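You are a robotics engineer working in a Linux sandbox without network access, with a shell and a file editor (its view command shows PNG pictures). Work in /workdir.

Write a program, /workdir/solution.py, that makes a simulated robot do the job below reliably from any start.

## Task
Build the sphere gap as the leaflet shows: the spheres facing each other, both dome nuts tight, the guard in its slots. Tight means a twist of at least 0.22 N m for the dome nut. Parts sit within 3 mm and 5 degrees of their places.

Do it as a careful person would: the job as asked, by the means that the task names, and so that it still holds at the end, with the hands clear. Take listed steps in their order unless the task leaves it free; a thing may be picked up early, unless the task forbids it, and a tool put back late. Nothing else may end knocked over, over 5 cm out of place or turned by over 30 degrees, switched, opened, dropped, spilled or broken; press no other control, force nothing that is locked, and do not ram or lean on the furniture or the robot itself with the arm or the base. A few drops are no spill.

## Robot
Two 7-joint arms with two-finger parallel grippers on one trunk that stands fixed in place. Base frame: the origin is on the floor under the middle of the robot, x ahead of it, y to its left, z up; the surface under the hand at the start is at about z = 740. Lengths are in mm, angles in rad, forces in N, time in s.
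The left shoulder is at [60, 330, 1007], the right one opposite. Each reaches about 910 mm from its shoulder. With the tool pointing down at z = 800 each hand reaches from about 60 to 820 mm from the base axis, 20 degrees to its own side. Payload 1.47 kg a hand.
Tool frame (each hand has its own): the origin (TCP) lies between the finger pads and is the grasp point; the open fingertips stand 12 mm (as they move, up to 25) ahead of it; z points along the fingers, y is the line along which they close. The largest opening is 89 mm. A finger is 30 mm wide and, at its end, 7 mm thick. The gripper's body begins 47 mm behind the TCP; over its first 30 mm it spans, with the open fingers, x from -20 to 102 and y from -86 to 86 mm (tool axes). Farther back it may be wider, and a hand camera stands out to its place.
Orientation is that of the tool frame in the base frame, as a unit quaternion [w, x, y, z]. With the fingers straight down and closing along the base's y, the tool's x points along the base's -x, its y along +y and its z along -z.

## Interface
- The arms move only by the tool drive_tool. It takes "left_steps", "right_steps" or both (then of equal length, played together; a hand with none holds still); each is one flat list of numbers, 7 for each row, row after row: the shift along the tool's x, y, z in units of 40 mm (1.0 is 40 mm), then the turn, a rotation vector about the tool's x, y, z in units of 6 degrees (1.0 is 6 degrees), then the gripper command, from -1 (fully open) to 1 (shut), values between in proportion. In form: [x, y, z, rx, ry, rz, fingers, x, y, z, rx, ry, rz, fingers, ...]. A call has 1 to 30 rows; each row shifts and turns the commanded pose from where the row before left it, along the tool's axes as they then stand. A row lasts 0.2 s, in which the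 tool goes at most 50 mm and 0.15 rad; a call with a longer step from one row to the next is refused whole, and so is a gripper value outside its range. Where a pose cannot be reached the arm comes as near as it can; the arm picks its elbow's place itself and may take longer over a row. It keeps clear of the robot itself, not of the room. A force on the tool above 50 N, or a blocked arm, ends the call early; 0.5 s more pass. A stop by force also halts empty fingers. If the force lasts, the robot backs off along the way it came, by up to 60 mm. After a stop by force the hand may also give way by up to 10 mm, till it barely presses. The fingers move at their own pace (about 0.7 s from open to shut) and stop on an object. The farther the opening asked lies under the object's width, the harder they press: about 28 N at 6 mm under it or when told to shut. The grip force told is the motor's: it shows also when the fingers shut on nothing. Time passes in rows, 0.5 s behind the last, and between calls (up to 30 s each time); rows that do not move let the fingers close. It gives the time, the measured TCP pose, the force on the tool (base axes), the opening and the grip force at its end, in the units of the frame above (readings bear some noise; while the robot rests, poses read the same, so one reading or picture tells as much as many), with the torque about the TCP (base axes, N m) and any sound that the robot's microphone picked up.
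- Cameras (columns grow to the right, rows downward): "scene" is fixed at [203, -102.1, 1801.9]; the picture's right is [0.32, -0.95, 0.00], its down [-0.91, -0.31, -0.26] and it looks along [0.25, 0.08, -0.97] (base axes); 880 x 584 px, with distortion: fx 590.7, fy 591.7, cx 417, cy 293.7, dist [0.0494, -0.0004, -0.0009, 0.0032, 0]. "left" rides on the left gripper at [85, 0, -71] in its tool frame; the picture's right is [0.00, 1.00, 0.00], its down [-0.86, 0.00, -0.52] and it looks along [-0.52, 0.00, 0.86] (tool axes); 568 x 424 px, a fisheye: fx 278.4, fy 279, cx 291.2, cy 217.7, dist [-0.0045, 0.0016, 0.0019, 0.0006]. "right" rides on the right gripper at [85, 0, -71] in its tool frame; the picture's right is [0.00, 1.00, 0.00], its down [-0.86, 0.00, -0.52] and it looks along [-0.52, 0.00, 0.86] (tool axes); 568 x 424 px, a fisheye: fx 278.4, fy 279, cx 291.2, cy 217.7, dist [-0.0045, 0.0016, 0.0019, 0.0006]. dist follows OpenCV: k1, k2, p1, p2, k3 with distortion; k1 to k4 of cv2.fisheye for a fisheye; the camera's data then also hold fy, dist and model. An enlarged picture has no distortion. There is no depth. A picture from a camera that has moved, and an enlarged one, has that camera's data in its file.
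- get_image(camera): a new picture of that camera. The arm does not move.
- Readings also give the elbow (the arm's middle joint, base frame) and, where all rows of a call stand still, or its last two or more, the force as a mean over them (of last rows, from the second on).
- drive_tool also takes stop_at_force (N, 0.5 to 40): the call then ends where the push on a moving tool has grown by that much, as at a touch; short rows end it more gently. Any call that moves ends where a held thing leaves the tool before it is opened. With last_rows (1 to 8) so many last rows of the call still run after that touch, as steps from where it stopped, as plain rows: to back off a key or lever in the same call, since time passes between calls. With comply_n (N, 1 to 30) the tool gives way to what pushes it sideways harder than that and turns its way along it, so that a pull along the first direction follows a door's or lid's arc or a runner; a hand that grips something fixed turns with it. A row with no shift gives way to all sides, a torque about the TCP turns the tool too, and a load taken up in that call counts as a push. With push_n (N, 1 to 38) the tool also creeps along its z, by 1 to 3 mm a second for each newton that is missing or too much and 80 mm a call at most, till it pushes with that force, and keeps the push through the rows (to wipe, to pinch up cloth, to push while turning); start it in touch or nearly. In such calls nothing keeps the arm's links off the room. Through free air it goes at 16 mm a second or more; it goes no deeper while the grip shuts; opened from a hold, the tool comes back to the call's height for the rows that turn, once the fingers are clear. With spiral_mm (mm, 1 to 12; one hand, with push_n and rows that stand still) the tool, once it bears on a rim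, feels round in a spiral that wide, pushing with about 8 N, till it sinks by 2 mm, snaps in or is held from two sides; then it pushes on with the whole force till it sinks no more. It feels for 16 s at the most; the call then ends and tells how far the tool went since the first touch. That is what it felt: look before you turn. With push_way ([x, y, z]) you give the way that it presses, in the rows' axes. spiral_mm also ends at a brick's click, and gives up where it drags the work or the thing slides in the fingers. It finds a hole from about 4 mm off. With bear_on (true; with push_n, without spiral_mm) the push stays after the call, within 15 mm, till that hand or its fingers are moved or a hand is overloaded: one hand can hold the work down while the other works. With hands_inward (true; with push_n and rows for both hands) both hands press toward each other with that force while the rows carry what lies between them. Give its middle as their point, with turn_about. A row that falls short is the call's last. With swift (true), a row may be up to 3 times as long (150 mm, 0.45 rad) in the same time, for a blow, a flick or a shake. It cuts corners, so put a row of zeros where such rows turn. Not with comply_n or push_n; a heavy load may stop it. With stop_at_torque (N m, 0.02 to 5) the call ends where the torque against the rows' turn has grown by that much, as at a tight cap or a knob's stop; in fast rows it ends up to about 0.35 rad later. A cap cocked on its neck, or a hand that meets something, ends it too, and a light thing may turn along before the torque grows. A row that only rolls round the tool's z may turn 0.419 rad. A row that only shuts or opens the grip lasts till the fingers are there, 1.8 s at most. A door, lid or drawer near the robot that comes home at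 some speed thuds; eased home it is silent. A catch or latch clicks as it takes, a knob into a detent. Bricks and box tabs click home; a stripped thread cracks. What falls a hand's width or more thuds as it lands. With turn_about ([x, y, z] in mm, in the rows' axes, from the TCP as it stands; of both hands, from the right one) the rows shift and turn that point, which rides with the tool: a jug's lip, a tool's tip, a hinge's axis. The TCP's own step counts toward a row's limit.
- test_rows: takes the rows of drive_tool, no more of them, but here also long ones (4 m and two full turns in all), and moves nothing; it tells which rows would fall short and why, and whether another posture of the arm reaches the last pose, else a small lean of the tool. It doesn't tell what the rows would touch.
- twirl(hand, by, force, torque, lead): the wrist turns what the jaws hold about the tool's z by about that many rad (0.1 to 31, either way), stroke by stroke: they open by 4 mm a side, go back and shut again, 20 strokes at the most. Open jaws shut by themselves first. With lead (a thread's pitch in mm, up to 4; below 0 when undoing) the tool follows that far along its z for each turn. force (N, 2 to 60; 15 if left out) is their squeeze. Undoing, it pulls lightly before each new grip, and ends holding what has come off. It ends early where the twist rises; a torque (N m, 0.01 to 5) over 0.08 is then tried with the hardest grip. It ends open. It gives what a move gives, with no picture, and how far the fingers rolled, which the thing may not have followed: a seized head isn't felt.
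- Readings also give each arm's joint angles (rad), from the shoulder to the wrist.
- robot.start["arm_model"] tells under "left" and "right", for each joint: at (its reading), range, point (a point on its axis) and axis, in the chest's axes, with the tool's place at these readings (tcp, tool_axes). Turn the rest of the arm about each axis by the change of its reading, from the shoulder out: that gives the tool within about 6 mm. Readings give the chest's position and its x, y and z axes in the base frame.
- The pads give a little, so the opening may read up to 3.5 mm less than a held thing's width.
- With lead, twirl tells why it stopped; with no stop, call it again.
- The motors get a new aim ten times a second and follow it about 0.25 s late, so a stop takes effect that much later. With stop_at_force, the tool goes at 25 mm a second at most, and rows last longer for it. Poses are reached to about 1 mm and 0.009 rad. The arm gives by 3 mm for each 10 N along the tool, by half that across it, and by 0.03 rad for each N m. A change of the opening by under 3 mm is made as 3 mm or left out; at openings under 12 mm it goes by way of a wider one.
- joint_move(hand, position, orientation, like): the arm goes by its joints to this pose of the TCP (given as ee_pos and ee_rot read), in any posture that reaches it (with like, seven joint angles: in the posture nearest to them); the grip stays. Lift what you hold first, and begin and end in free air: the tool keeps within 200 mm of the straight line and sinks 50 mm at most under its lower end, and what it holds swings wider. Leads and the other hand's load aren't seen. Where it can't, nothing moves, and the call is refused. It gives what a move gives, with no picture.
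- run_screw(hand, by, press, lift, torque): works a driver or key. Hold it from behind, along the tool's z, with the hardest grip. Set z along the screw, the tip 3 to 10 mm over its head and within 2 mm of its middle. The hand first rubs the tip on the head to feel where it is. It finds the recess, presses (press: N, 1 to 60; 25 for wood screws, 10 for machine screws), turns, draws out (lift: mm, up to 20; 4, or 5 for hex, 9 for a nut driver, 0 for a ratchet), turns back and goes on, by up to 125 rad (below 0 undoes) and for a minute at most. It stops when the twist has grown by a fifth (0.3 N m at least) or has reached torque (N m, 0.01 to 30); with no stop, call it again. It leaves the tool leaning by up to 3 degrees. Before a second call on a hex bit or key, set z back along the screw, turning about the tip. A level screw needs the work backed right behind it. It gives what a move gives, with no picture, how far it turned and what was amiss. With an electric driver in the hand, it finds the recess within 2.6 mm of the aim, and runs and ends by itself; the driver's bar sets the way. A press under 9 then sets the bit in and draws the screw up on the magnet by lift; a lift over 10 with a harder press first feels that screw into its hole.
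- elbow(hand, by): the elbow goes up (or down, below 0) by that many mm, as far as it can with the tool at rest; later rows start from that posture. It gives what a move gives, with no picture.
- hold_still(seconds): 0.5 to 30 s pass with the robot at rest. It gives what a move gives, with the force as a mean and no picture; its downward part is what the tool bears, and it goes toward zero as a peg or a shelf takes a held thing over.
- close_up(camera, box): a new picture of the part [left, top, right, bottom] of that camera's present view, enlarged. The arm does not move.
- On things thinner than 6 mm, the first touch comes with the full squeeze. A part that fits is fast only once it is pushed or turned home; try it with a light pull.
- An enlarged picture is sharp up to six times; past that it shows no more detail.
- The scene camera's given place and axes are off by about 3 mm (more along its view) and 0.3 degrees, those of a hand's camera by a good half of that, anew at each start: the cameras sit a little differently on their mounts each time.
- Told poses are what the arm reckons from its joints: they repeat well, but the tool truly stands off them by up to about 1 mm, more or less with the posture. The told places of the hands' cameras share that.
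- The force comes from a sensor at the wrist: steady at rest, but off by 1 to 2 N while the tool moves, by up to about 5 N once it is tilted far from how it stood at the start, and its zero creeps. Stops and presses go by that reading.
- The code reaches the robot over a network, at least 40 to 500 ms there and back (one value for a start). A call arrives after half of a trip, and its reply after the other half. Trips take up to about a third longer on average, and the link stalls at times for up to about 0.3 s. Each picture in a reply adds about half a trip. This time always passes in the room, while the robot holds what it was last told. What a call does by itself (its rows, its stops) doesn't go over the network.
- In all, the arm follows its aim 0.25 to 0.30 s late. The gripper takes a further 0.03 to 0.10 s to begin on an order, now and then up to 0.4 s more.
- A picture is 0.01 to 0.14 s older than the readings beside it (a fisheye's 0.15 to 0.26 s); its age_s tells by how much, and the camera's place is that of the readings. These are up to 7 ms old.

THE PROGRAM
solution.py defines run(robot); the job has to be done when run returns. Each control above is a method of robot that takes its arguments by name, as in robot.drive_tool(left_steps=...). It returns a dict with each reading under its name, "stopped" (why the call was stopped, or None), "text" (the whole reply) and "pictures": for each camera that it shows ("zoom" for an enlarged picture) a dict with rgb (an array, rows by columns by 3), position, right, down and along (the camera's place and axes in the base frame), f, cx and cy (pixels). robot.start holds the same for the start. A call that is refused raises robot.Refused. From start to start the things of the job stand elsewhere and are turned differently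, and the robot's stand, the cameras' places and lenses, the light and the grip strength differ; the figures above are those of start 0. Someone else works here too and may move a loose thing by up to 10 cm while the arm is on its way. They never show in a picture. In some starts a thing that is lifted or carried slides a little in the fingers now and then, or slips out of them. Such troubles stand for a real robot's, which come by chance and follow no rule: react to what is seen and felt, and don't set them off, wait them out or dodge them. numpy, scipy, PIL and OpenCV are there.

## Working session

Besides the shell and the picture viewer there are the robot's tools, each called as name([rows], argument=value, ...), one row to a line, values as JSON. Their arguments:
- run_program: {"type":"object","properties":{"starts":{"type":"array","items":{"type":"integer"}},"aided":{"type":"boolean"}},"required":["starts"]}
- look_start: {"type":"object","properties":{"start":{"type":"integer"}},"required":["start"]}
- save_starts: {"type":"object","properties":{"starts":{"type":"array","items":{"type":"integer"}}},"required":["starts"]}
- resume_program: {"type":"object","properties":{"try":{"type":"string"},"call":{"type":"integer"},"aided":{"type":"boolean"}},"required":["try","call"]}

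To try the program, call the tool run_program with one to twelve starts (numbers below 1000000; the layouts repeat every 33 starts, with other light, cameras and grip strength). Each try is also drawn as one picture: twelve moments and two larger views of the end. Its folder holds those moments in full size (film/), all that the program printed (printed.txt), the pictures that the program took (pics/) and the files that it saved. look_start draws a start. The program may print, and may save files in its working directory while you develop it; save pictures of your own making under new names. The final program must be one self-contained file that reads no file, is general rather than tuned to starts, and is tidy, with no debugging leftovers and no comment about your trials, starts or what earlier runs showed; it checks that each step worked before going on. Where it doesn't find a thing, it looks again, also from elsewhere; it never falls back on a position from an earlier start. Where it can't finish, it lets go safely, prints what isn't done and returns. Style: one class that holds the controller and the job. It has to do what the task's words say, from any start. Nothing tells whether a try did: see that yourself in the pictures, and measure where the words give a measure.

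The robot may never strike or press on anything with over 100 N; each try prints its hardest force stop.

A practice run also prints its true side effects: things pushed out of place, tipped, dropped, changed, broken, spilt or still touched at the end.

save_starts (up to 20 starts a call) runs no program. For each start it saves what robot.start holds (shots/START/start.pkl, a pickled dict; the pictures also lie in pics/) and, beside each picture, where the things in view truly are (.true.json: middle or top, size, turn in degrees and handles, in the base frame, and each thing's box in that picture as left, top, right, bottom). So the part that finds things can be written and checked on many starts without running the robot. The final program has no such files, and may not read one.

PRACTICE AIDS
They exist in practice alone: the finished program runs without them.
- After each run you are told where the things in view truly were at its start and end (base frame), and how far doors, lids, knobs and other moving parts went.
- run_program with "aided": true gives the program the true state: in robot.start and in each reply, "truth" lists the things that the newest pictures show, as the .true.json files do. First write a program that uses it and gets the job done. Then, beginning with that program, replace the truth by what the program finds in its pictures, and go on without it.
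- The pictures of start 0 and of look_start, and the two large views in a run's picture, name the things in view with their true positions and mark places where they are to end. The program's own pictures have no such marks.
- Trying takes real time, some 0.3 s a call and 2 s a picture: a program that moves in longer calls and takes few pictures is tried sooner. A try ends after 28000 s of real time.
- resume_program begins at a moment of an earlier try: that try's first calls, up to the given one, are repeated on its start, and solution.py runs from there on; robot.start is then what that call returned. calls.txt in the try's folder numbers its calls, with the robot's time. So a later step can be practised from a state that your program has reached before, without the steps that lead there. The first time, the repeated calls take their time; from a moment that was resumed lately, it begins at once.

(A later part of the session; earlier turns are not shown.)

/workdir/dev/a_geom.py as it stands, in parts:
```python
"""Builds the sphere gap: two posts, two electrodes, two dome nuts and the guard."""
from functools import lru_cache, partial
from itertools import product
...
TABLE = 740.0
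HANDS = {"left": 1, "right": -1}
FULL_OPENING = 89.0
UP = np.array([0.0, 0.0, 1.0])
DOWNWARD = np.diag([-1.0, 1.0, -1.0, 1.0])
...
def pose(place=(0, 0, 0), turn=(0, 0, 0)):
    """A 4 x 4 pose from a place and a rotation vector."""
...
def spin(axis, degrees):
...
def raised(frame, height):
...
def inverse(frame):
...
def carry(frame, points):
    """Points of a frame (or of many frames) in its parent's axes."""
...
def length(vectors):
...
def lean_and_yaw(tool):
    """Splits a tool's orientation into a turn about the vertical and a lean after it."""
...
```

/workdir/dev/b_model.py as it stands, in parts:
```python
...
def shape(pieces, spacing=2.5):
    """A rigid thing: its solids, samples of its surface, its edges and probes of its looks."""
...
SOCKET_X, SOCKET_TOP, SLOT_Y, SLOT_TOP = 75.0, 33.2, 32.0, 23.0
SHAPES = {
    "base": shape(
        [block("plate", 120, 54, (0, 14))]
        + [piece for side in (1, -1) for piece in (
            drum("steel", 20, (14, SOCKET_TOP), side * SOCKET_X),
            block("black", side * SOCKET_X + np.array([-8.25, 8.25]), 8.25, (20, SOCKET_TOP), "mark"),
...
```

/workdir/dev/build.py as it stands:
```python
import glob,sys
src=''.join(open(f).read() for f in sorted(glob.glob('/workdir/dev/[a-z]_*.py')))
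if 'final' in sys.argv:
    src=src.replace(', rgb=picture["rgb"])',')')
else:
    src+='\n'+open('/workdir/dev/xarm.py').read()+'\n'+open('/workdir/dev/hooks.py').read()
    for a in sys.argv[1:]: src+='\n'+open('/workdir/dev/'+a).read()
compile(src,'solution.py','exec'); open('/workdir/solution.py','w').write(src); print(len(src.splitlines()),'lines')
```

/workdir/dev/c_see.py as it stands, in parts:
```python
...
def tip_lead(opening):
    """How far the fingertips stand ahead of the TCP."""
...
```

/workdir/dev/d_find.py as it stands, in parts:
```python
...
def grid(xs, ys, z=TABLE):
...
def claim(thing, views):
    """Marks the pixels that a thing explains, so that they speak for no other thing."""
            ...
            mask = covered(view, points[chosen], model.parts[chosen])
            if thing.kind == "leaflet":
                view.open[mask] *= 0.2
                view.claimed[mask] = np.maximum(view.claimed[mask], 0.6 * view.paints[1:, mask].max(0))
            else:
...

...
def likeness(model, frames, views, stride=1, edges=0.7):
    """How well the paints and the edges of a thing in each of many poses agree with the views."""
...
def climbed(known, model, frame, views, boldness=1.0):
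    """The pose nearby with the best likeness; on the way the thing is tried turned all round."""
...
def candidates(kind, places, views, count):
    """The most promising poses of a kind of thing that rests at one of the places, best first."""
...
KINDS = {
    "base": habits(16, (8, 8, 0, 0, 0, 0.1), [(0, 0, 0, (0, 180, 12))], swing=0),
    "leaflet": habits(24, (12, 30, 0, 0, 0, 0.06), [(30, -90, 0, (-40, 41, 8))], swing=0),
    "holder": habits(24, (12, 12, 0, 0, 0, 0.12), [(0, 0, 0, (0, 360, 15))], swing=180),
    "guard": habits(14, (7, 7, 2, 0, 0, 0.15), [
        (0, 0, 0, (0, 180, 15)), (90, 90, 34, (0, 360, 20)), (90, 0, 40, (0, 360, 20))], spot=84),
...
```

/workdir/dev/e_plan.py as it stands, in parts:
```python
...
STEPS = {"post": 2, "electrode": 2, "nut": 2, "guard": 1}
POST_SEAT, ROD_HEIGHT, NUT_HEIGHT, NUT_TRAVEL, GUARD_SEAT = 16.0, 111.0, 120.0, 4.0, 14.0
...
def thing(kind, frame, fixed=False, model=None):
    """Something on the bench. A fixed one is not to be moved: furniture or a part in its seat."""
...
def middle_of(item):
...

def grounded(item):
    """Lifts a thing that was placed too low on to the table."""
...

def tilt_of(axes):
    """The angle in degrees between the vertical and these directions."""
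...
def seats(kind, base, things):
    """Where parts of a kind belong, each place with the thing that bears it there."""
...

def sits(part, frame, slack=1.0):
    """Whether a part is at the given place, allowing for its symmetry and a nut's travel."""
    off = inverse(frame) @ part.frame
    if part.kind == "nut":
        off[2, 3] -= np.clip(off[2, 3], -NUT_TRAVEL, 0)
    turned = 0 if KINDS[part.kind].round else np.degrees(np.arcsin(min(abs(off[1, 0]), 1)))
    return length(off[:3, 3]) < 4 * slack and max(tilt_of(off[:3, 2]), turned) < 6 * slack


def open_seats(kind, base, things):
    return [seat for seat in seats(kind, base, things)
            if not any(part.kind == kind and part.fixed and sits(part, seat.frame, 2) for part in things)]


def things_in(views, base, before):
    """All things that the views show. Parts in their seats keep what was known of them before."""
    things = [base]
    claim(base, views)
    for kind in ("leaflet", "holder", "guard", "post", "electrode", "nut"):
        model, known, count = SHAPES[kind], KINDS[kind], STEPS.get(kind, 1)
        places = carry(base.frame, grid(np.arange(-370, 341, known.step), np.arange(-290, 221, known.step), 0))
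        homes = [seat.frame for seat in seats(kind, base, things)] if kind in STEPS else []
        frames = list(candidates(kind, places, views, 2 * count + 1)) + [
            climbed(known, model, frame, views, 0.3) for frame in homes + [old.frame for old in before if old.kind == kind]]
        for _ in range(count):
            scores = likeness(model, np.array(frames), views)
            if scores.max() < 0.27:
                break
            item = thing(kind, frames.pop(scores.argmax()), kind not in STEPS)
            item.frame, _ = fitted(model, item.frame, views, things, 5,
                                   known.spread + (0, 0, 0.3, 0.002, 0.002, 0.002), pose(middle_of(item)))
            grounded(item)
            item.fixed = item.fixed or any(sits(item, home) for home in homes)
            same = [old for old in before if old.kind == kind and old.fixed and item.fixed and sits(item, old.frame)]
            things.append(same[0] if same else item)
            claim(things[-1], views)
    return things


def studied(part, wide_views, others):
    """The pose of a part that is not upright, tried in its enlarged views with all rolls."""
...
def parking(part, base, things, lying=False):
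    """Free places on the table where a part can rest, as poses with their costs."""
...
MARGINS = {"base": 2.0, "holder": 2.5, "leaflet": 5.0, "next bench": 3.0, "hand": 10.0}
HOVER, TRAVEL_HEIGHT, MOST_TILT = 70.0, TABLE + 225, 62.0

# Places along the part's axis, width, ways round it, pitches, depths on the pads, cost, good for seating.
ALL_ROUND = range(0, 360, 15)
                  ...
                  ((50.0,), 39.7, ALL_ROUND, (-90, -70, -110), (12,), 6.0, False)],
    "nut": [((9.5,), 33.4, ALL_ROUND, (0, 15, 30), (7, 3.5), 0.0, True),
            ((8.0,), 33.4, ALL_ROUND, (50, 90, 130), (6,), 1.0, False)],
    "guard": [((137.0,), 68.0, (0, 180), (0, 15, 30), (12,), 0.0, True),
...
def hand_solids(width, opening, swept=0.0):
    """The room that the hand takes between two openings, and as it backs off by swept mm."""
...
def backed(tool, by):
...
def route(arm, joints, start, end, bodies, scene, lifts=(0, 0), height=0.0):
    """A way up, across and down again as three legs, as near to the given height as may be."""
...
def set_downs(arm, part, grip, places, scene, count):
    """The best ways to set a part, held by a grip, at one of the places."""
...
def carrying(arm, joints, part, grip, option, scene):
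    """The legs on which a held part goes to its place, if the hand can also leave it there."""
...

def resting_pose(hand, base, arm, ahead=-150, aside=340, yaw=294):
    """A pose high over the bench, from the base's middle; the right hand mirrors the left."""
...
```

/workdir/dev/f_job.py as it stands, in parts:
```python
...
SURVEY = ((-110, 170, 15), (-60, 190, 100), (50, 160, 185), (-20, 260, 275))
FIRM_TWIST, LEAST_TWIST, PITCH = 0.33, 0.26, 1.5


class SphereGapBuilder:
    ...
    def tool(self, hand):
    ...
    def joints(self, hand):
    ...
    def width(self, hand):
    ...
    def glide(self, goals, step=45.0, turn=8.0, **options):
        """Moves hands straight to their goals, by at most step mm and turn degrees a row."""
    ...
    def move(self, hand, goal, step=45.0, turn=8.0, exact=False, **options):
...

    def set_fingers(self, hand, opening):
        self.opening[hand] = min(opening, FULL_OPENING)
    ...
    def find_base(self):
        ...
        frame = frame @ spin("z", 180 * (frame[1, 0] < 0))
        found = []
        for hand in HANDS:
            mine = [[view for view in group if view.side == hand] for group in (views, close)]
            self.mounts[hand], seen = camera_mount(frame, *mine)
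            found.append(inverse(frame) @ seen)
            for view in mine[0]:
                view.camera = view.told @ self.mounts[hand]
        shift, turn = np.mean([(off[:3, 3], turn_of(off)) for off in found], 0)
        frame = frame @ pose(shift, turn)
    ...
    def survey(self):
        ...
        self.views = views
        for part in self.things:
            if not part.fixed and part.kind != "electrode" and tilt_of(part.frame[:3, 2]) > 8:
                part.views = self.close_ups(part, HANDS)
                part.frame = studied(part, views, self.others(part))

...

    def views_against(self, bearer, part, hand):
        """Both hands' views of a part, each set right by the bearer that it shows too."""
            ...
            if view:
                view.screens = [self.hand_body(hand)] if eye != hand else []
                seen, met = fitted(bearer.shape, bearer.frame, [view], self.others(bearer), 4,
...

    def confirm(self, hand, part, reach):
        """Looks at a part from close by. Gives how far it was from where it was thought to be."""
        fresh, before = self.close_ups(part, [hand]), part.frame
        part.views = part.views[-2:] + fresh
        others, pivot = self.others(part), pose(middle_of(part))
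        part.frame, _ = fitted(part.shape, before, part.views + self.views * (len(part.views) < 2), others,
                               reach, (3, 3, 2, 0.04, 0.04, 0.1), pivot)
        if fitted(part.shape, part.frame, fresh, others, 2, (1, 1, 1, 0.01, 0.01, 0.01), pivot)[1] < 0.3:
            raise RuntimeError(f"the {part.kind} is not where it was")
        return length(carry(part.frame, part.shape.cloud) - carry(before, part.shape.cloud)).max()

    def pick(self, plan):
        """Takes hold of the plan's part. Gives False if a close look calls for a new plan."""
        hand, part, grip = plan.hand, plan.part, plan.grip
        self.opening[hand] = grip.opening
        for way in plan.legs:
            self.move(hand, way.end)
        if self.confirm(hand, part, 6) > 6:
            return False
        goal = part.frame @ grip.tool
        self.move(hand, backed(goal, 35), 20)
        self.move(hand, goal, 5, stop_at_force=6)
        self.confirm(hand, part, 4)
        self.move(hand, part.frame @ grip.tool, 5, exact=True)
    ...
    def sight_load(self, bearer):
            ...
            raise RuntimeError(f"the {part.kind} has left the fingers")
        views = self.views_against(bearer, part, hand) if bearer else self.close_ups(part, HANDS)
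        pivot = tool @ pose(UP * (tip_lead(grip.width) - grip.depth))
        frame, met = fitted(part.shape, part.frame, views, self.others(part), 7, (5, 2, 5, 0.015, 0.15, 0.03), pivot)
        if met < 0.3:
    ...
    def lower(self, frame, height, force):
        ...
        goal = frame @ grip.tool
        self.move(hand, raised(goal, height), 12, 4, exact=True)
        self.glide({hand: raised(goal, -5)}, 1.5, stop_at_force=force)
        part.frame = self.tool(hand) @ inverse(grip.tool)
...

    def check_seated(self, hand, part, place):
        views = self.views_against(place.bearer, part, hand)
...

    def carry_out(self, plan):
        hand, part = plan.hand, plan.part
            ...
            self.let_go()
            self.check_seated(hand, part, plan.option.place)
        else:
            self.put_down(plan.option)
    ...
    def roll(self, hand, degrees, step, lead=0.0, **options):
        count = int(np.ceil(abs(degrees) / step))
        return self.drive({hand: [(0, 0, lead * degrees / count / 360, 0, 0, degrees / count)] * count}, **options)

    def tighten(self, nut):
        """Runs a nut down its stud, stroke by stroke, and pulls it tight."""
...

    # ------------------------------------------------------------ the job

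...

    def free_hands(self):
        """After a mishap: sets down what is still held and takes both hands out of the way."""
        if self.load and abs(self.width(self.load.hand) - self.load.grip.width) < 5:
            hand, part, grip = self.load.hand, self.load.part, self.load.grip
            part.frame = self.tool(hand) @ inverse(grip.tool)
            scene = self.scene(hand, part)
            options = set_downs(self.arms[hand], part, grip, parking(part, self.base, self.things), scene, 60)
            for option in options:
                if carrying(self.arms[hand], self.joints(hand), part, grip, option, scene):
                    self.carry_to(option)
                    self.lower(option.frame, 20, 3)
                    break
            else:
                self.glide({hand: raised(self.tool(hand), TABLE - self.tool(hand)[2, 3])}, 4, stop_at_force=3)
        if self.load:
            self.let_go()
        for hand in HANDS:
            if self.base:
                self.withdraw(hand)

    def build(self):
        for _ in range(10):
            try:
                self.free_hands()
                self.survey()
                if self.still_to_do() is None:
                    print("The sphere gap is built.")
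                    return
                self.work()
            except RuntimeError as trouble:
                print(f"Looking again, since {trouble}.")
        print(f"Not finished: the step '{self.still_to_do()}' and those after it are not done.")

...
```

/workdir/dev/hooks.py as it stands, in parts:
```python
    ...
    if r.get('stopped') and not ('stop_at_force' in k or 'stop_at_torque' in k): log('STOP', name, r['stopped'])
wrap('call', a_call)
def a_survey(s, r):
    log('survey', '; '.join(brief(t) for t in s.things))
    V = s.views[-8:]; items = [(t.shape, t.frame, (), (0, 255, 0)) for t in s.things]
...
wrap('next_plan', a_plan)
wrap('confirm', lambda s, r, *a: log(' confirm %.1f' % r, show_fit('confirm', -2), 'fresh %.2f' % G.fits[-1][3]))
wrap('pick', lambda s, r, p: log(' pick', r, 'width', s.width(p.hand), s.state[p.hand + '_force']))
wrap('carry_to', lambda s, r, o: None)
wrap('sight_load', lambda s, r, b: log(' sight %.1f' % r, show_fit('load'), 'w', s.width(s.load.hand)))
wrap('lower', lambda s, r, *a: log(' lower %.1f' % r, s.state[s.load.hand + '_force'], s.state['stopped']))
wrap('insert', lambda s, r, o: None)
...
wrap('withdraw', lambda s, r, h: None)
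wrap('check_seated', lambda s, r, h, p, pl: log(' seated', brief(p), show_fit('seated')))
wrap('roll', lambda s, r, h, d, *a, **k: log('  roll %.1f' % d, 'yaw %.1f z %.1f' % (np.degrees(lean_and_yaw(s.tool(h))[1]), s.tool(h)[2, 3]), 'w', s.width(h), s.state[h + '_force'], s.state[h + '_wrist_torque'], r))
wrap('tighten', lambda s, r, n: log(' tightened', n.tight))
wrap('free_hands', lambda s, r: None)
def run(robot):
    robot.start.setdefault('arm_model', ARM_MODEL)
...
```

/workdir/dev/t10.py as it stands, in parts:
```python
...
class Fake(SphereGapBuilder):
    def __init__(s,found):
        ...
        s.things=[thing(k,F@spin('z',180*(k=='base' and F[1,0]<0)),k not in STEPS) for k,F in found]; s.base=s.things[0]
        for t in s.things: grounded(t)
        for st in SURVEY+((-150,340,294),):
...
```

```bash
cd /workdir/dev; python3 - <<'EOF'
s=open('e_plan.py').read()
a=s.index('def grounded('); b=s.index('def tilt_of')
s=s[:a]+'''def settle(item):
    """Sets a thing that all but stands upright quite so, and one that all but rests on the table on it."""
    if item.kind != "leaflet" and tilt_of(item.frame[:3, 2]) < (15 if item.kind == "nut" else 4):
        pivot = pose(middle_of(item))
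        item.frame = pivot @ pose(turn=np.cross(item.frame[:3, 2], UP)) @ inverse(pivot) @ item.frame
    gap = carry(item.frame, item.shape.cloud)[:, 2].min() - TABLE
    item.frame = raised(item.frame, -gap * (gap < (3 if tilt_of(item.frame[:3, 2]) < 1 else 0)))


'''+s[b:]
a=s.index('def sits('); b=s.index('def studied')
s=s[:a]+'''def sits(part, frame, slack=1.0):
    """Whether a part is at the given place, allowing for its symmetry and a nut's travel."""
    miss = middle_of(part) - carry(frame, part.shape.middle[None])[0]
    off, askew = inverse(frame) @ part.frame, 0.0
    if part.kind == "nut":
        miss[2] -= np.clip(miss[2], -NUT_TRAVEL, 0)
    else:
        askew = max(tilt_of(off[:3, 2]), 0 if KINDS[part.kind].round else np.degrees(abs(off[1, 0])))
    return max(length(miss[:2]) / 2.5, abs(miss[2]) / 4, askew / 4) < slack


def open_seats(kind, base, things):
    return [seat for seat in seats(kind, base, things)
            if not any(part.kind == kind and part.fixed and sits(part, seat.frame, 3) for part in things)]


def things_in(views, base, before):
    """All things that the views show. Seated parts that still show keep what was known of them."""
    claim(base, views)
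    things = [base] + [part for part in before if part.fixed and part.kind in STEPS and
                       likeness(part.shape, part.frame[None], views)[0] > (0.4 if part.kind == "nut" else 0.18)]
    for part in things[1:]:
        claim(part, views)
    for kind in ("leaflet", "holder", "guard", "post", "electrode", "nut"):
        model, known = SHAPES[kind], KINDS[kind]
        count = STEPS.get(kind, 1) - sum(item.kind == kind for item in things)
        if not count:
            continue
        places = carry(base.frame, grid(np.arange(-370, 341, known.step), np.arange(-290, 221, known.step), 0))
        likely = (open_seats(kind, base, things) if kind in STEPS else []) + [old for old in before if old.kind == kind]
        frames = [*candidates(kind, places, views, 2 * count + 1),
                  *(climbed(known, model, place.frame, views, 0.3) for place in likely)]
        for _ in range(count):
            scores = likeness(model, np.array(frames), views)
            if scores.max() < 0.27:
                break
            item = thing(kind, frames.pop(scores.argmax()), kind not in STEPS)
            item.frame, _ = fitted(model, item.frame, views, things, 5,
                                   known.spread + (0, 0, 0.3, 0.002, 0.002, 0.002), pose(middle_of(item)))
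            settle(item)
            things.append(item)
            claim(item, views)
    return things


'''+s[b:]
s=s.replace('''    found = []
    for side in (1, -1):
        socket = base.frame @ pose((side * SOCKET_X, 0, POST_SEAT)) @ spin("z", 90 + side * 90)
        if kind == "post":
            found.append(Record(frame=socket, bearer=base))
        for post in things:
            if kind != "post" and post.kind == "post" and post.fixed and sits(post, socket):
''','''    found = []
    for side in (1, -1):
        socket = base.frame @ pose((side * SOCKET_X, 0, POST_SEAT)) @ spin("z", 90 + side * 90)
        if kind == "post":
            found.append(Record(frame=socket, bearer=base))
        for post in things:
            if kind != "post" and post.kind == "post" and post.fixed and sits(post, socket, 3):
''')
open('e_plan.py','w').write(s)

s=open('d_find.py').read()
s=s.replace('''            if thing.kind == "leaflet":
                view.open[mask] *= 0.2
''','''            if thing.kind == "leaflet" or thing.fixed and thing.kind in ("post", "electrode", "nut"):
                view.open[mask] *= 0.2
''')
open('d_find.py','w').write(s)

s=open('f_job.py').read()
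s=s.replace('''        for part in self.things:
            if not part.fixed and part.kind != "electrode" and tilt_of(part.frame[:3, 2]) > 8:
                part.views''','''        for part in [item for item in self.things if not item.fixed]:
            for seat in open_seats(part.kind, self.base, self.things):
                if sits(part, seat.frame, 3):
                    self.check_seated(part, seat)
            if not part.fixed and part.kind != "electrode" and tilt_of(part.frame[:3, 2]) > 8:
                part.views''')
s=s.replace('''    def views_against(self, bearer, part, hand):''','''    def views_against(self, bearer, part):''')
s=s.replace('''view.screens = [self.hand_body(hand)] if eye != hand else []''','''view.screens = [self.hand_body(other) for other in HANDS if other != eye]''')
s=s.replace("self.views_against(bearer, part, hand) if bearer","self.views_against(bearer, part) if bearer")
a=s.index('    def confirm(self'); b=s.index('    def pick(self')
s=s[:a]+'''    def confirm(self, hand, part, reach):
        """Looks at a part from close by. Gives how far it was from where it was thought to be."""
        fresh, before = self.close_ups(part, [hand]), part.frame
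        part.views = part.views[-2:] + fresh
        others, pivot = self.others(part), pose(middle_of(part))
        lean = 0.003 if tilt_of(before[:3, 2]) < 1 else 0.04
        rise = 0.1 if lean < 0.01 and before[2, 3] < TABLE + 1 else 2.0
        part.frame, _ = fitted(part.shape, before, part.views + self.views * (len(part.views) < 2), others,
                               reach, (3, 3, rise, lean, lean, 0.1), pivot)
        settle(part)
        if fitted(part.shape, part.frame, fresh, others, 2, (1, 1, 1, 0.01, 0.01, 0.01), pivot)[1] < 0.3:
            raise RuntimeError(f"the {part.kind} is not where it was")
        return length(carry(part.frame, part.shape.cloud) - carry(before, part.shape.cloud)).max()

'''+s[b:]
s=s.replace('''        for way in plan.legs:
            self.move(hand, way.end)
        if self.confirm''','''        self.travel(hand, plan.legs)
        if self.confirm''')
s=s.replace('''        self.move(hand, backed(goal, 35), 20)
        self.move(hand, goal, 5, stop_at_force=6)
''','''        self.move(hand, backed(goal, 45), 20)
        self.move(hand, goal, 5, stop_at_force=6)
''')
s=s.replace('''    def set_fingers(self''','''    def travel(self, hand, legs):
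        for way in legs:
            self.move(hand, way.end)

    def set_fingers(self''')
s=s.replace('''        frame, met = fitted(part.shape, part.frame, views, self.others(part), 7, (5, 2, 5, 0.015, 0.15, 0.03), pivot)''','''        slack = (1.5, 1.5, 2, 0.003, 0.01, 0.003) if part.kind == "nut" else (4, 1.5, 4, 0.01, 0.15, 0.01)
        frame, met = fitted(part.shape, part.frame, views, self.others(part), 7, slack, pivot)''')
s=s.replace('''        self.move(hand, raised(goal, height), 12, 4, exact=True)
        self.glide''','''        self.move(hand, raised(goal, height), 5, 4, exact=True, stop_at_force=10)
        self.glide''')
s=s.replace("self.glide({hand: raised(goal, -5)}, 1.5, stop_at_force=force)","self.glide({hand: raised(goal, -7)}, 1.5, stop_at_force=force)")
a=s.index('    def check_seated(self'); b=s.index('    def carry_out')
s=s[:a]+'''    def check_seated(self, part, seat):
        """Measures a part against its bearer, and notes whether it sits in its seat."""
        lean = 0.003 if part.kind == "nut" else 0.03
        part.frame, met = fitted(part.shape, part.frame, self.views_against(seat.bearer, part), self.others(part),
                                 5, (2, 2, 2, lean, lean, 0.05), pose(middle_of(part)))
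        part.fixed = met > 0.3 and sits(part, seat.frame)
        return part.fixed

'''+s[b:]
s=s.replace('''            self.check_seated(hand, part, plan.option.place)
''','''            if not self.check_seated(part, plan.option.place):
                raise RuntimeError(f"the {part.kind} is not in its seat")
''')
s=s.replace('''            part.views = self.close_ups(part, HANDS)
            self.confirm(hand, part, 8)''','''            settle(part)
            part.views = self.close_ups(part, HANDS)
            self.confirm(hand, part, 8)''')
a=s.index('    def free_hands(self'); b=s.index('def run(robot)')
s=s[:a]+'''    def free_hands(self):
        """After a mishap: sets down what is still held and takes both hands out of the way."""
        if self.load and abs(self.width(self.load.hand) - self.load.grip.width) < 5:
            hand, part, grip = self.load.hand, self.load.part, self.load.grip
            part.frame, scene = self.tool(hand) @ inverse(grip.tool), self.scene(hand, part)
            with suppress(RuntimeError):
                for option in set_downs(self.arms[hand], part, grip, parking(part, self.base, self.things), scene, 60):
                    if carrying(self.arms[hand], self.joints(hand), part, grip, option, scene):
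                        self.carry_to(option)
                        break
            self.glide({hand: raised(self.tool(hand), TABLE - self.tool(hand)[2, 3])}, 3, stop_at_force=3)
        if self.load:
            self.let_go()
        for hand in HANDS if self.base else ():
            self.withdraw(hand)

    def build(self):
        for attempt in range(ATTEMPTS + 1):
            try:
                self.free_hands()
                if attempt < ATTEMPTS and self.still_to_do():
                    self.survey()
                    self.work()
                if attempt == ATTEMPTS or not self.still_to_do():
                    break
            except RuntimeError as trouble:
                print(f"Trouble: {trouble}.")
        left = self.still_to_do()
        print(f"Not finished: the step '{left}' and those after it are not done." if left else "The sphere gap is built.")


'''+s[b:]
s=s.replace("FIRM_TWIST, LEAST_TWIST, PITCH = 0.33, 0.26, 1.5","FIRM_TWIST, LEAST_TWIST, PITCH = 0.33, 0.26, 1.5\nATTEMPTS = 10")
open('f_job.py','w').write(s)
s=open('a_geom.py').read()
s=s.replace("from functools","from contextlib import suppress\nfrom functools")
open('a_geom.py','w').write(s)
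for f in ('t10.py',):
    s=open(f).read().replace("grounded(t)","settle(t)"); open(f,'w').write(s)

s=open('hooks.py').read()
s=s.replace('''wrap('call', a_call)''','''    for t in r.get('truth') or ():
        k = NAMES.get(t['name'])
        if k:
            G.truth = [o for o in G.truth if not (o['k'] == k and length(o['c'] - t['centre']) < 3)] + [dict(k=k, c=np.array(t['centre'], float), yaw=t['yaw'], tilt=t.get('tilt', 0), n=G.calls)]
NAMES = {'electrode post': 'post', 'sphere electrode': 'electrode', 'dome nut': 'nut', 'spark guard': 'guard', 'electrode holder': 'holder'}
G.truth = []
def err(item, since=3):
    T = [t for t in G.truth if t['k'] == item.kind and t['n'] > G.calls - since]
    if not T: return ''
    t = min(T, key=lambda t: length(t['c'] - middle_of(item)) - 0.01 * t['n'])
    return 'ERR%s true t%.0f y%.0f' % (middle_of(item) - t['c'], t['tilt'], t['yaw'])
def in_hand(s):
    h, p = s.load.hand, s.load.part
    T = [t for t in G.truth if t['k'] == p.kind and t['n'] > G.calls - 6]
    if not T: return ''
    t = min(T, key=lambda t: length(t['c'] - middle_of(p)) - 0.5 * t['n'])
    return 'inhand true %s est %s' % (carry(inverse(s.tool(h)), t['c'][None])[0], carry(inverse(s.load.grip.tool), p.shape.middle[None])[0])
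wrap('call', a_call)''')
s=s.replace("log('survey', '; '.join(brief(t) for t in s.things))","log('survey', '; '.join(brief(t) + (' ' + err(t, 25)[:-9] if G.truth else '') for t in s.things))")
s=s.replace("""'fresh %.2f' % G.fits[-1][3]))""","""'fresh %.2f' % G.fits[-1][3], err(a[1])))""")
s=s.replace("""s.state[p.hand + '_force']))""","""s.state[p.hand + '_force'], in_hand(s) if r else ''))""")
s=s.replace("""'w', s.width(s.load.hand)))""","""'w', s.width(s.load.hand), err(s.load.part), in_hand(s)))""")
s=s.replace("""s.state[s.load.hand + '_force'], s.state['stopped']))""","""s.state[s.load.hand + '_force'], str(s.state['stopped'])[:18]))""")
s=s.replace("""lambda s, r, h, p, pl: log(' seated', brief(p), show_fit('seated')))""","""lambda s, r, p, pl: log(' seated', brief(p), show_fit('seated'), err(p)))""")
s=s.replace("""s.state[h + '_wrist_torque'], r))""","""s.state[h + '_wrist_torque'], str(r)[:18]))""")
open('hooks.py','w').write(s)
EOF
python3 build.py; python3 - <<'EOF'
import pickle
s=pickle.load(open('/workdir/shots/0/start.pkl','rb')); print([k for k in s if 'truth' in k])
import json,glob
print(open(glob.glob('/workdir/shots/0/pics/*scene.true.json')[0]).read()[:500])
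EOF
```

```text
1680 lines
[]
{"time_s": 0.0, "things": [{"name": "electrode post", "centre": [708.0, 260.0, 759.0], "size": [52.0, 38.0, 124.0], "yaw": -62.0, "tilt": 90, "foot_top_z": [735.0, 782.0], "box": [312, 111, 340, 172]}, {"name": "sphere electrode", "centre": [395.0, 152.0, 757.0], "size": [131.0, 40.0, 40.0], "yaw": -100.0, "tilt": 4, "foot_top_z": [732.0, 781.0], "box": [289, 283, 354, 326]}, {"name": "electrode post", "centre": [419.0, 15.0, 802.0], "size": [52.0, 38.0, 124.0], "yaw": -16.0, "tilt": 0, "foot_to
```

```bash
cd /workdir/dev; python3 - <<'EOF'
s=open('f_job.py').read()
a=s.index('    def tighten(self'); b=s.index('    # ------------------------------------------------------------ the job')
s=s[:a]+'''    def grip_nut(self, hand, nut, yaw, height):
        """Rolls the open hand back to a yaw, with its fingertips that high over the nut's seat, and grips."""
        self.roll(hand, -((yaw - np.degrees(lean_and_yaw(self.tool(hand))[1]) + 20) % 360 - 20), 22)
        self.move(hand, over_nut(nut, yaw, height), 5, stop_at_force=8)
        self.move(hand, over_nut(nut, yaw, height), 5, stop_at_force=8)
        free = self.twist(hand)
        self.set_fingers(hand, 0)
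        if abs(self.width(hand) - NUT_WIDTH) > 4:
            self.set_fingers(hand, NUT_OPENING)
            raise RuntimeError("the fingers did not close on the nut")
        return free

    def tighten(self, nut):
        """Runs a nut down its stud, stroke by stroke above the electrode, then pulls it tight
        in a deeper grip with the fingers at both sides of the electrode."""
        hand = "left" if (nut.frame[:3, 3] - self.base.frame[:3, 3])[1] > 0 else "right"
        arm, self.opening[hand] = self.arms[hand], NUT_OPENING
        way = nut.frame[:3, 3] - carry(arm.chest, arm.points[:1])[0]
        first = np.degrees(np.arctan2(way[1], way[0])) + 315
        across = first - 30 - (first - 30 - np.degrees(np.arctan2(*self.base.frame[1::-1, 0]))) % 180
        legs = route(arm, self.joints(hand), self.tool(hand), over_nut(nut, first - 110, 50),
                     [(hand_solids(NUT_WIDTH, FULL_OPENING), np.eye(4))], self.scene(hand), height=TRAVEL_HEIGHT)
        if not legs:
            raise RuntimeError("there is no way to the nut")
        self.travel(hand, legs)
        views = self.close_ups(nut, [hand])
        self.move(hand, over_nut(nut, first, 40))
        nut.frame, met = fitted(nut.shape, nut.frame, views + self.close_ups(nut, [hand]), self.others(nut),
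                                4, (2, 2, 2, 0.003, 0.003, 0.003))
        if met < 0.3:
            raise RuntimeError("the nut is not on its stud")
        for stroke in range(8):
            self.grip_nut(hand, nut, first, 9)
            bears = self.roll(hand, STROKE, 12 if stroke < NUT_TURNS * 360 // STROKE else 4, PITCH, stop_at_torque=0.1)
            self.set_fingers(hand, NUT_OPENING)
            if bears:
                self.move(hand, over_nut(nut, across + 15, 10))
                nut.tight = self.pull_tight(hand, self.grip_nut(hand, nut, across + 15, 4))
                self.set_fingers(hand, NUT_OPENING)
                self.move(hand, backed(self.tool(hand), HOVER if nut.tight else 8), 15)
            if nut.tight:
                return self.withdraw(hand)
        raise RuntimeError("the nut does not come tight")

    def pull_tight(self, hand, free):
        """Turns on by small steps till the twist is firm, then eases the post back in its socket."""
        most = 0.0
        for _ in range(20):
            self.roll(hand, 1.5, 1.5, PITCH)
            most = max(most, self.twist(hand) - free)
            if most > FIRM_TWIST:
                break
        for _ in range(4):
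            self.roll(hand, -1, 1)
            if self.twist(hand) - free < 0.03:
                break
        self.roll(hand, -1.5, 1.5)
        return most > LEAST_TWIST

'''+s[b:]
s=s.replace("FIRM_TWIST, LEAST_TWIST, PITCH = 0.33, 0.26, 1.5\n","FIRM_TWIST, LEAST_TWIST, PITCH, NUT_TURNS, STROKE = 0.33, 0.26, 1.5, 3, 255\n")
s=s.replace("count = int(np.ceil(abs(degrees) / step))","count = 1 + int(0.999 * abs(degrees) / step)")
open('f_job.py','w').write(s)
s=open('e_plan.py').read()
s=s.replace('''def resting_pose(''','''def over_nut(nut, yaw, height):
    """The tool upright over a nut on its stud, with the fingertips that high over the nut's seat."""
    height += TABLE + POST_SEAT + NUT_HEIGHT - NUT_TRAVEL + tip_lead(NUT_WIDTH)
    return pose((*nut.frame[:2, 3], height)) @ spin("z", yaw) @ DOWNWARD


def resting_pose(''')
s=s.replace("HOVER, TRAVEL_HEIGHT, MOST_TILT = 70.0, TABLE + 225, 62.0\n","HOVER, TRAVEL_HEIGHT, MOST_TILT = 70.0, TABLE + 225, 62.0\nNUT_WIDTH, NUT_OPENING = 33.4, 44.0\n")
s=s.replace("((9.5,), 33.4,","((9.5,), NUT_WIDTH,").replace("((8.0,), 33.4,","((8.0,), NUT_WIDTH,")
open('e_plan.py','w').write(s)
EOF
python3 build.py
```

```text
1687 lines
```

run_program(starts=[126,102,104,112], aided=true)

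```text
start 126: the program ran to its end; ended at 604 s after 335 calls; force stops 0; side effects: none; picture: runs/019_start126/film.png
truly, at the start (base frame, mm): electrode post middle [582.0, 188.0, 802.0], turned -3.0 degrees; sphere electrode middle [352.0, 306.0, 757.0], turned -61.0 degrees; electrode post middle [401.0, 113.0, 802.0], turned -145.0 degrees; sphere electrode middle [584.0, 310.0, 775.0], turned -167.0 degrees; spark guard middle [503.0, -187.0, 824.0], turned 104.0 degrees; dome nut middle [394.0, -109.0, 752.0], turned -86.0 degrees; dome nut middle [627.0, -253.0, 752.0], turned -142.0 degrees; arrester housing middle [560.0, -370.0, 791.0], turned -90.0 degrees; varistor middle [440.0, -350.0, 751.0], turned -90.0 degrees; varistor middle [440.0, -420.0, 751.0], turned -90.0 degrees; electrode holder middle [509.0, 289.0, 760.0], turned -90.0 degrees; varistor middle [440.0, -490.0, 751.0], turned -90.0 degrees; varistor middle [560.0, -470.0, 751.0], turned -90.0 degrees; leaflet middle [797.0, -39.0, 873.0], turned -85.0 degrees
truly, at the end (base frame, mm): electrode post middle [540.0, 115.0, 818.0], turned -91.0 degrees; sphere electrode middle [540.0, -31.0, 867.0], turned 89.0 degrees; electrode post middle [540.0, -35.0, 818.0], turned -91.0 degrees; sphere electrode middle [539.0, 110.0, 867.0], turned -92.0 degrees; spark guard middle [540.0, 40.0, 838.0], turned 90.0 degrees; dome nut middle [540.0, -35.0, 884.0], turned -86.0 degrees; dome nut middle [540.0, 115.0, 884.0], turned -107.0 degrees; varistor middle [440.0, -350.0, 751.0], turned -90.0 degrees; arrester housing middle [560.0, -370.0, 791.0], turned -90.0 degrees; varistor middle [440.0, -420.0, 751.0], turned -90.0 degrees; electrode holder middle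 [509.0, 289.0, 760.0], turned -90.0 degrees; varistor middle [440.0, -490.0, 751.0], turned -90.0 degrees; varistor middle [560.0, -470.0, 751.0], turned -90.0 degrees
The sphere gap is built.

start 102: the program ran to its end; ended at 608 s after 412 calls; force stops 0; side effects: none; picture: runs/019_start102/film.png
truly, at the start (base frame, mm): electrode post middle [311.0, 285.0, 802.0], turned -99.0 degrees; sphere electrode middle [403.0, -54.0, 757.0], turned 99.0 degrees; electrode post middle [317.0, 161.0, 802.0], turned -33.0 degrees; sphere electrode middle [423.0, 281.0, 777.0], turned -84.0 degrees; spark guard middle [503.0, -161.0, 824.0], turned -20.0 degrees; dome nut middle [450.0, -287.0, 752.0], turned 109.0 degrees; dome nut middle [388.0, -211.0, 752.0], turned 37.0 degrees; arrester housing middle [510.0, -370.0, 791.0], turned -90.0 degrees; electrode holder middle [427.0, 286.0, 760.0], turned -84.0 degrees; varistor middle [390.0, -350.0, 751.0], turned -90.0 degrees; varistor middle [390.0, -420.0, 751.0], turned -90.0 degrees; varistor middle [510.0, -470.0, 751.0], turned -90.0 degrees; varistor middle [390.0, -490.0, 751.0], turned -90.0 degrees; leaflet middle [733.0, 43.0, 873.0], turned -85.0 degrees
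truly, at the end (base frame, mm): electrode post middle [490.0, -35.0, 818.0], turned -91.0 degrees; sphere electrode middle [490.0, -31.0, 867.0], turned 88.0 degrees; electrode post middle [490.0, 115.0, 818.0], turned -91.0 degrees; sphere electrode middle [490.0, 110.0, 867.0], turned -91.0 degrees; spark guard middle [490.0, 40.0, 838.0], turned -90.0 degrees; dome nut middle [490.0, 115.0, 884.0], turned 78.0 degrees; dome nut middle [490.0, -35.0, 884.0], turned 51.0 degrees; varistor middle [390.0, -350.0, 751.0], turned -90.0 degrees; arrester housing middle [510.0, -370.0, 791.0], turned -90.0 degrees; varistor middle [390.0, -420.0, 751.0], turned -90.0 degrees; electrode holder middle [427.0, 286.0, 760.0], turned -84.0 degrees; varistor middle [390.0, -490.0, 751.0], turned -90.0 degrees; varistor middle [510.0, -470.0, 751.0], turned -90.0 degrees
Trouble: the guard is not in its seat.
The sphere gap is built.

start 104: the program ran to its end; ended at 588 s after 379 calls; force stops 0; side effects: none; picture: runs/019_start104/film.png
truly, at the start (base frame, mm): electrode post middle [540.0, 188.0, 802.0], turned 25.0 degrees; sphere electrode middle [535.0, 65.0, 767.0], turned 29.0 degrees; electrode post middle [327.0, 259.0, 802.0], turned -15.0 degrees; sphere electrode middle [346.0, 90.0, 757.0], turned 128.0 degrees; spark guard middle [509.0, -246.0, 824.0], turned -158.0 degrees; dome nut middle [525.0, -126.0, 752.0], turned 150.0 degrees; dome nut middle [410.0, -182.0, 752.0], turned 4.0 degrees; arrester housing middle [510.0, -370.0, 791.0], turned -90.0 degrees; electrode holder middle [484.0, 262.0, 760.0], turned -85.0 degrees; varistor middle [390.0, -350.0, 751.0], turned -90.0 degrees; varistor middle [390.0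, -420.0, 751.0], turned -90.0 degrees; leaflet middle [724.0, 40.0, 873.0], turned -90.0 degrees; varistor middle [510.0, -470.0, 751.0], turned -90.0 degrees; varistor middle [390.0, -490.0, 751.0], turned -90.0 degrees
truly, at the end (base frame, mm): electrode post middle [490.0, 115.0, 818.0], turned 89.0 degrees; sphere electrode middle [490.0, -31.0, 867.0], turned 89.0 degrees; electrode post middle [490.0, -35.0, 818.0], turned -90.0 degrees; sphere electrode middle [490.0, 110.0, 867.0], turned -90.0 degrees; spark guard middle [490.0, 40.0, 838.0], turned -90.0 degrees; dome nut middle [490.0, -35.0, 884.0], turned 155.0 degrees; dome nut middle [490.0, 115.0, 884.0], turned -2.0 degrees; varistor middle [390.0, -350.0, 751.0], turned -90.0 degrees; arrester housing middle [510.0, -370.0, 791.0], turned -90.0 degrees; varistor middle [390.0, -420.0, 751.0], turned -90.0 degrees; electrode holder middle [484.0, 262.0, 760.0], turned -85.0 degrees; varistor middle [390.0, -490.0, 751.0], turned -90.0 degrees; varistor middle [510.0, -470.0, 751.0], turned -90.0 degrees
The sphere gap is built.

start 112: the program ran to its end; ended at 669 s after 356 calls; force stops 0; side effects: none; picture: runs/019_start112/film.png
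truly, at the start (base frame, mm): electrode post middle [556.0, 88.0, 802.0], turned -17.0 degrees; sphere electrode middle [342.0, 344.0, 761.0], turned 14.0 degrees; electrode post middle [473.0, 150.0, 816.0], turned -60.0 degrees; sphere electrode middle [366.0, 143.0, 757.0], turned -175.0 degrees; spark guard middle [359.0, -26.0, 824.0], turned 113.0 degrees; dome nut middle [386.0, -129.0, 752.0], turned 165.0 degrees; dome nut middle [533.0, -161.0, 752.0], turned 22.0 degrees; electrode holder middle [404.0, 274.0, 760.0], turned -101.0 degrees; varistor middle [390.0, -350.0, 751.0], turned -90.0 degrees; arrester housing middle [510.0, -370.0, 791.0], turned -90.0 degrees; leaflet middle [729.0, -24.0, 873.0], turned -86.0 degrees
truly, at the end (base frame, mm): electrode post middle [490.0, -35.0, 818.0], turned -91.0 degrees; sphere electrode middle [490.0, -31.0, 867.0], turned 89.0 degrees; electrode post middle [490.0, 115.0, 818.0], turned -91.0 degrees; sphere electrode middle [490.0, 111.0, 867.0], turned -89.0 degrees; spark guard middle [490.0, 40.0, 838.0], turned 90.0 degrees; dome nut middle [490.0, 115.0, 884.0], turned 173.0 degrees; dome nut middle [490.0, -35.0, 884.0], turned 17.0 degrees; varistor middle [390.0, -350.0, 751.0], turned -90.0 degrees; arrester housing middle [510.0, -370.0, 791.0], turned -90.0 degrees; electrode holder middle [404.0, 274.0, 760.0], turned -101.0 degrees; varistor middle [390.0, -420.0, 751.0], turned -90.0 degrees; varistor middle [390.0, -490.0, 751.0], turned -90.0 degrees; varistor middle [510.0, -470.0, 751.0], turned -90.0 degrees
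The sphere gap is built.
```

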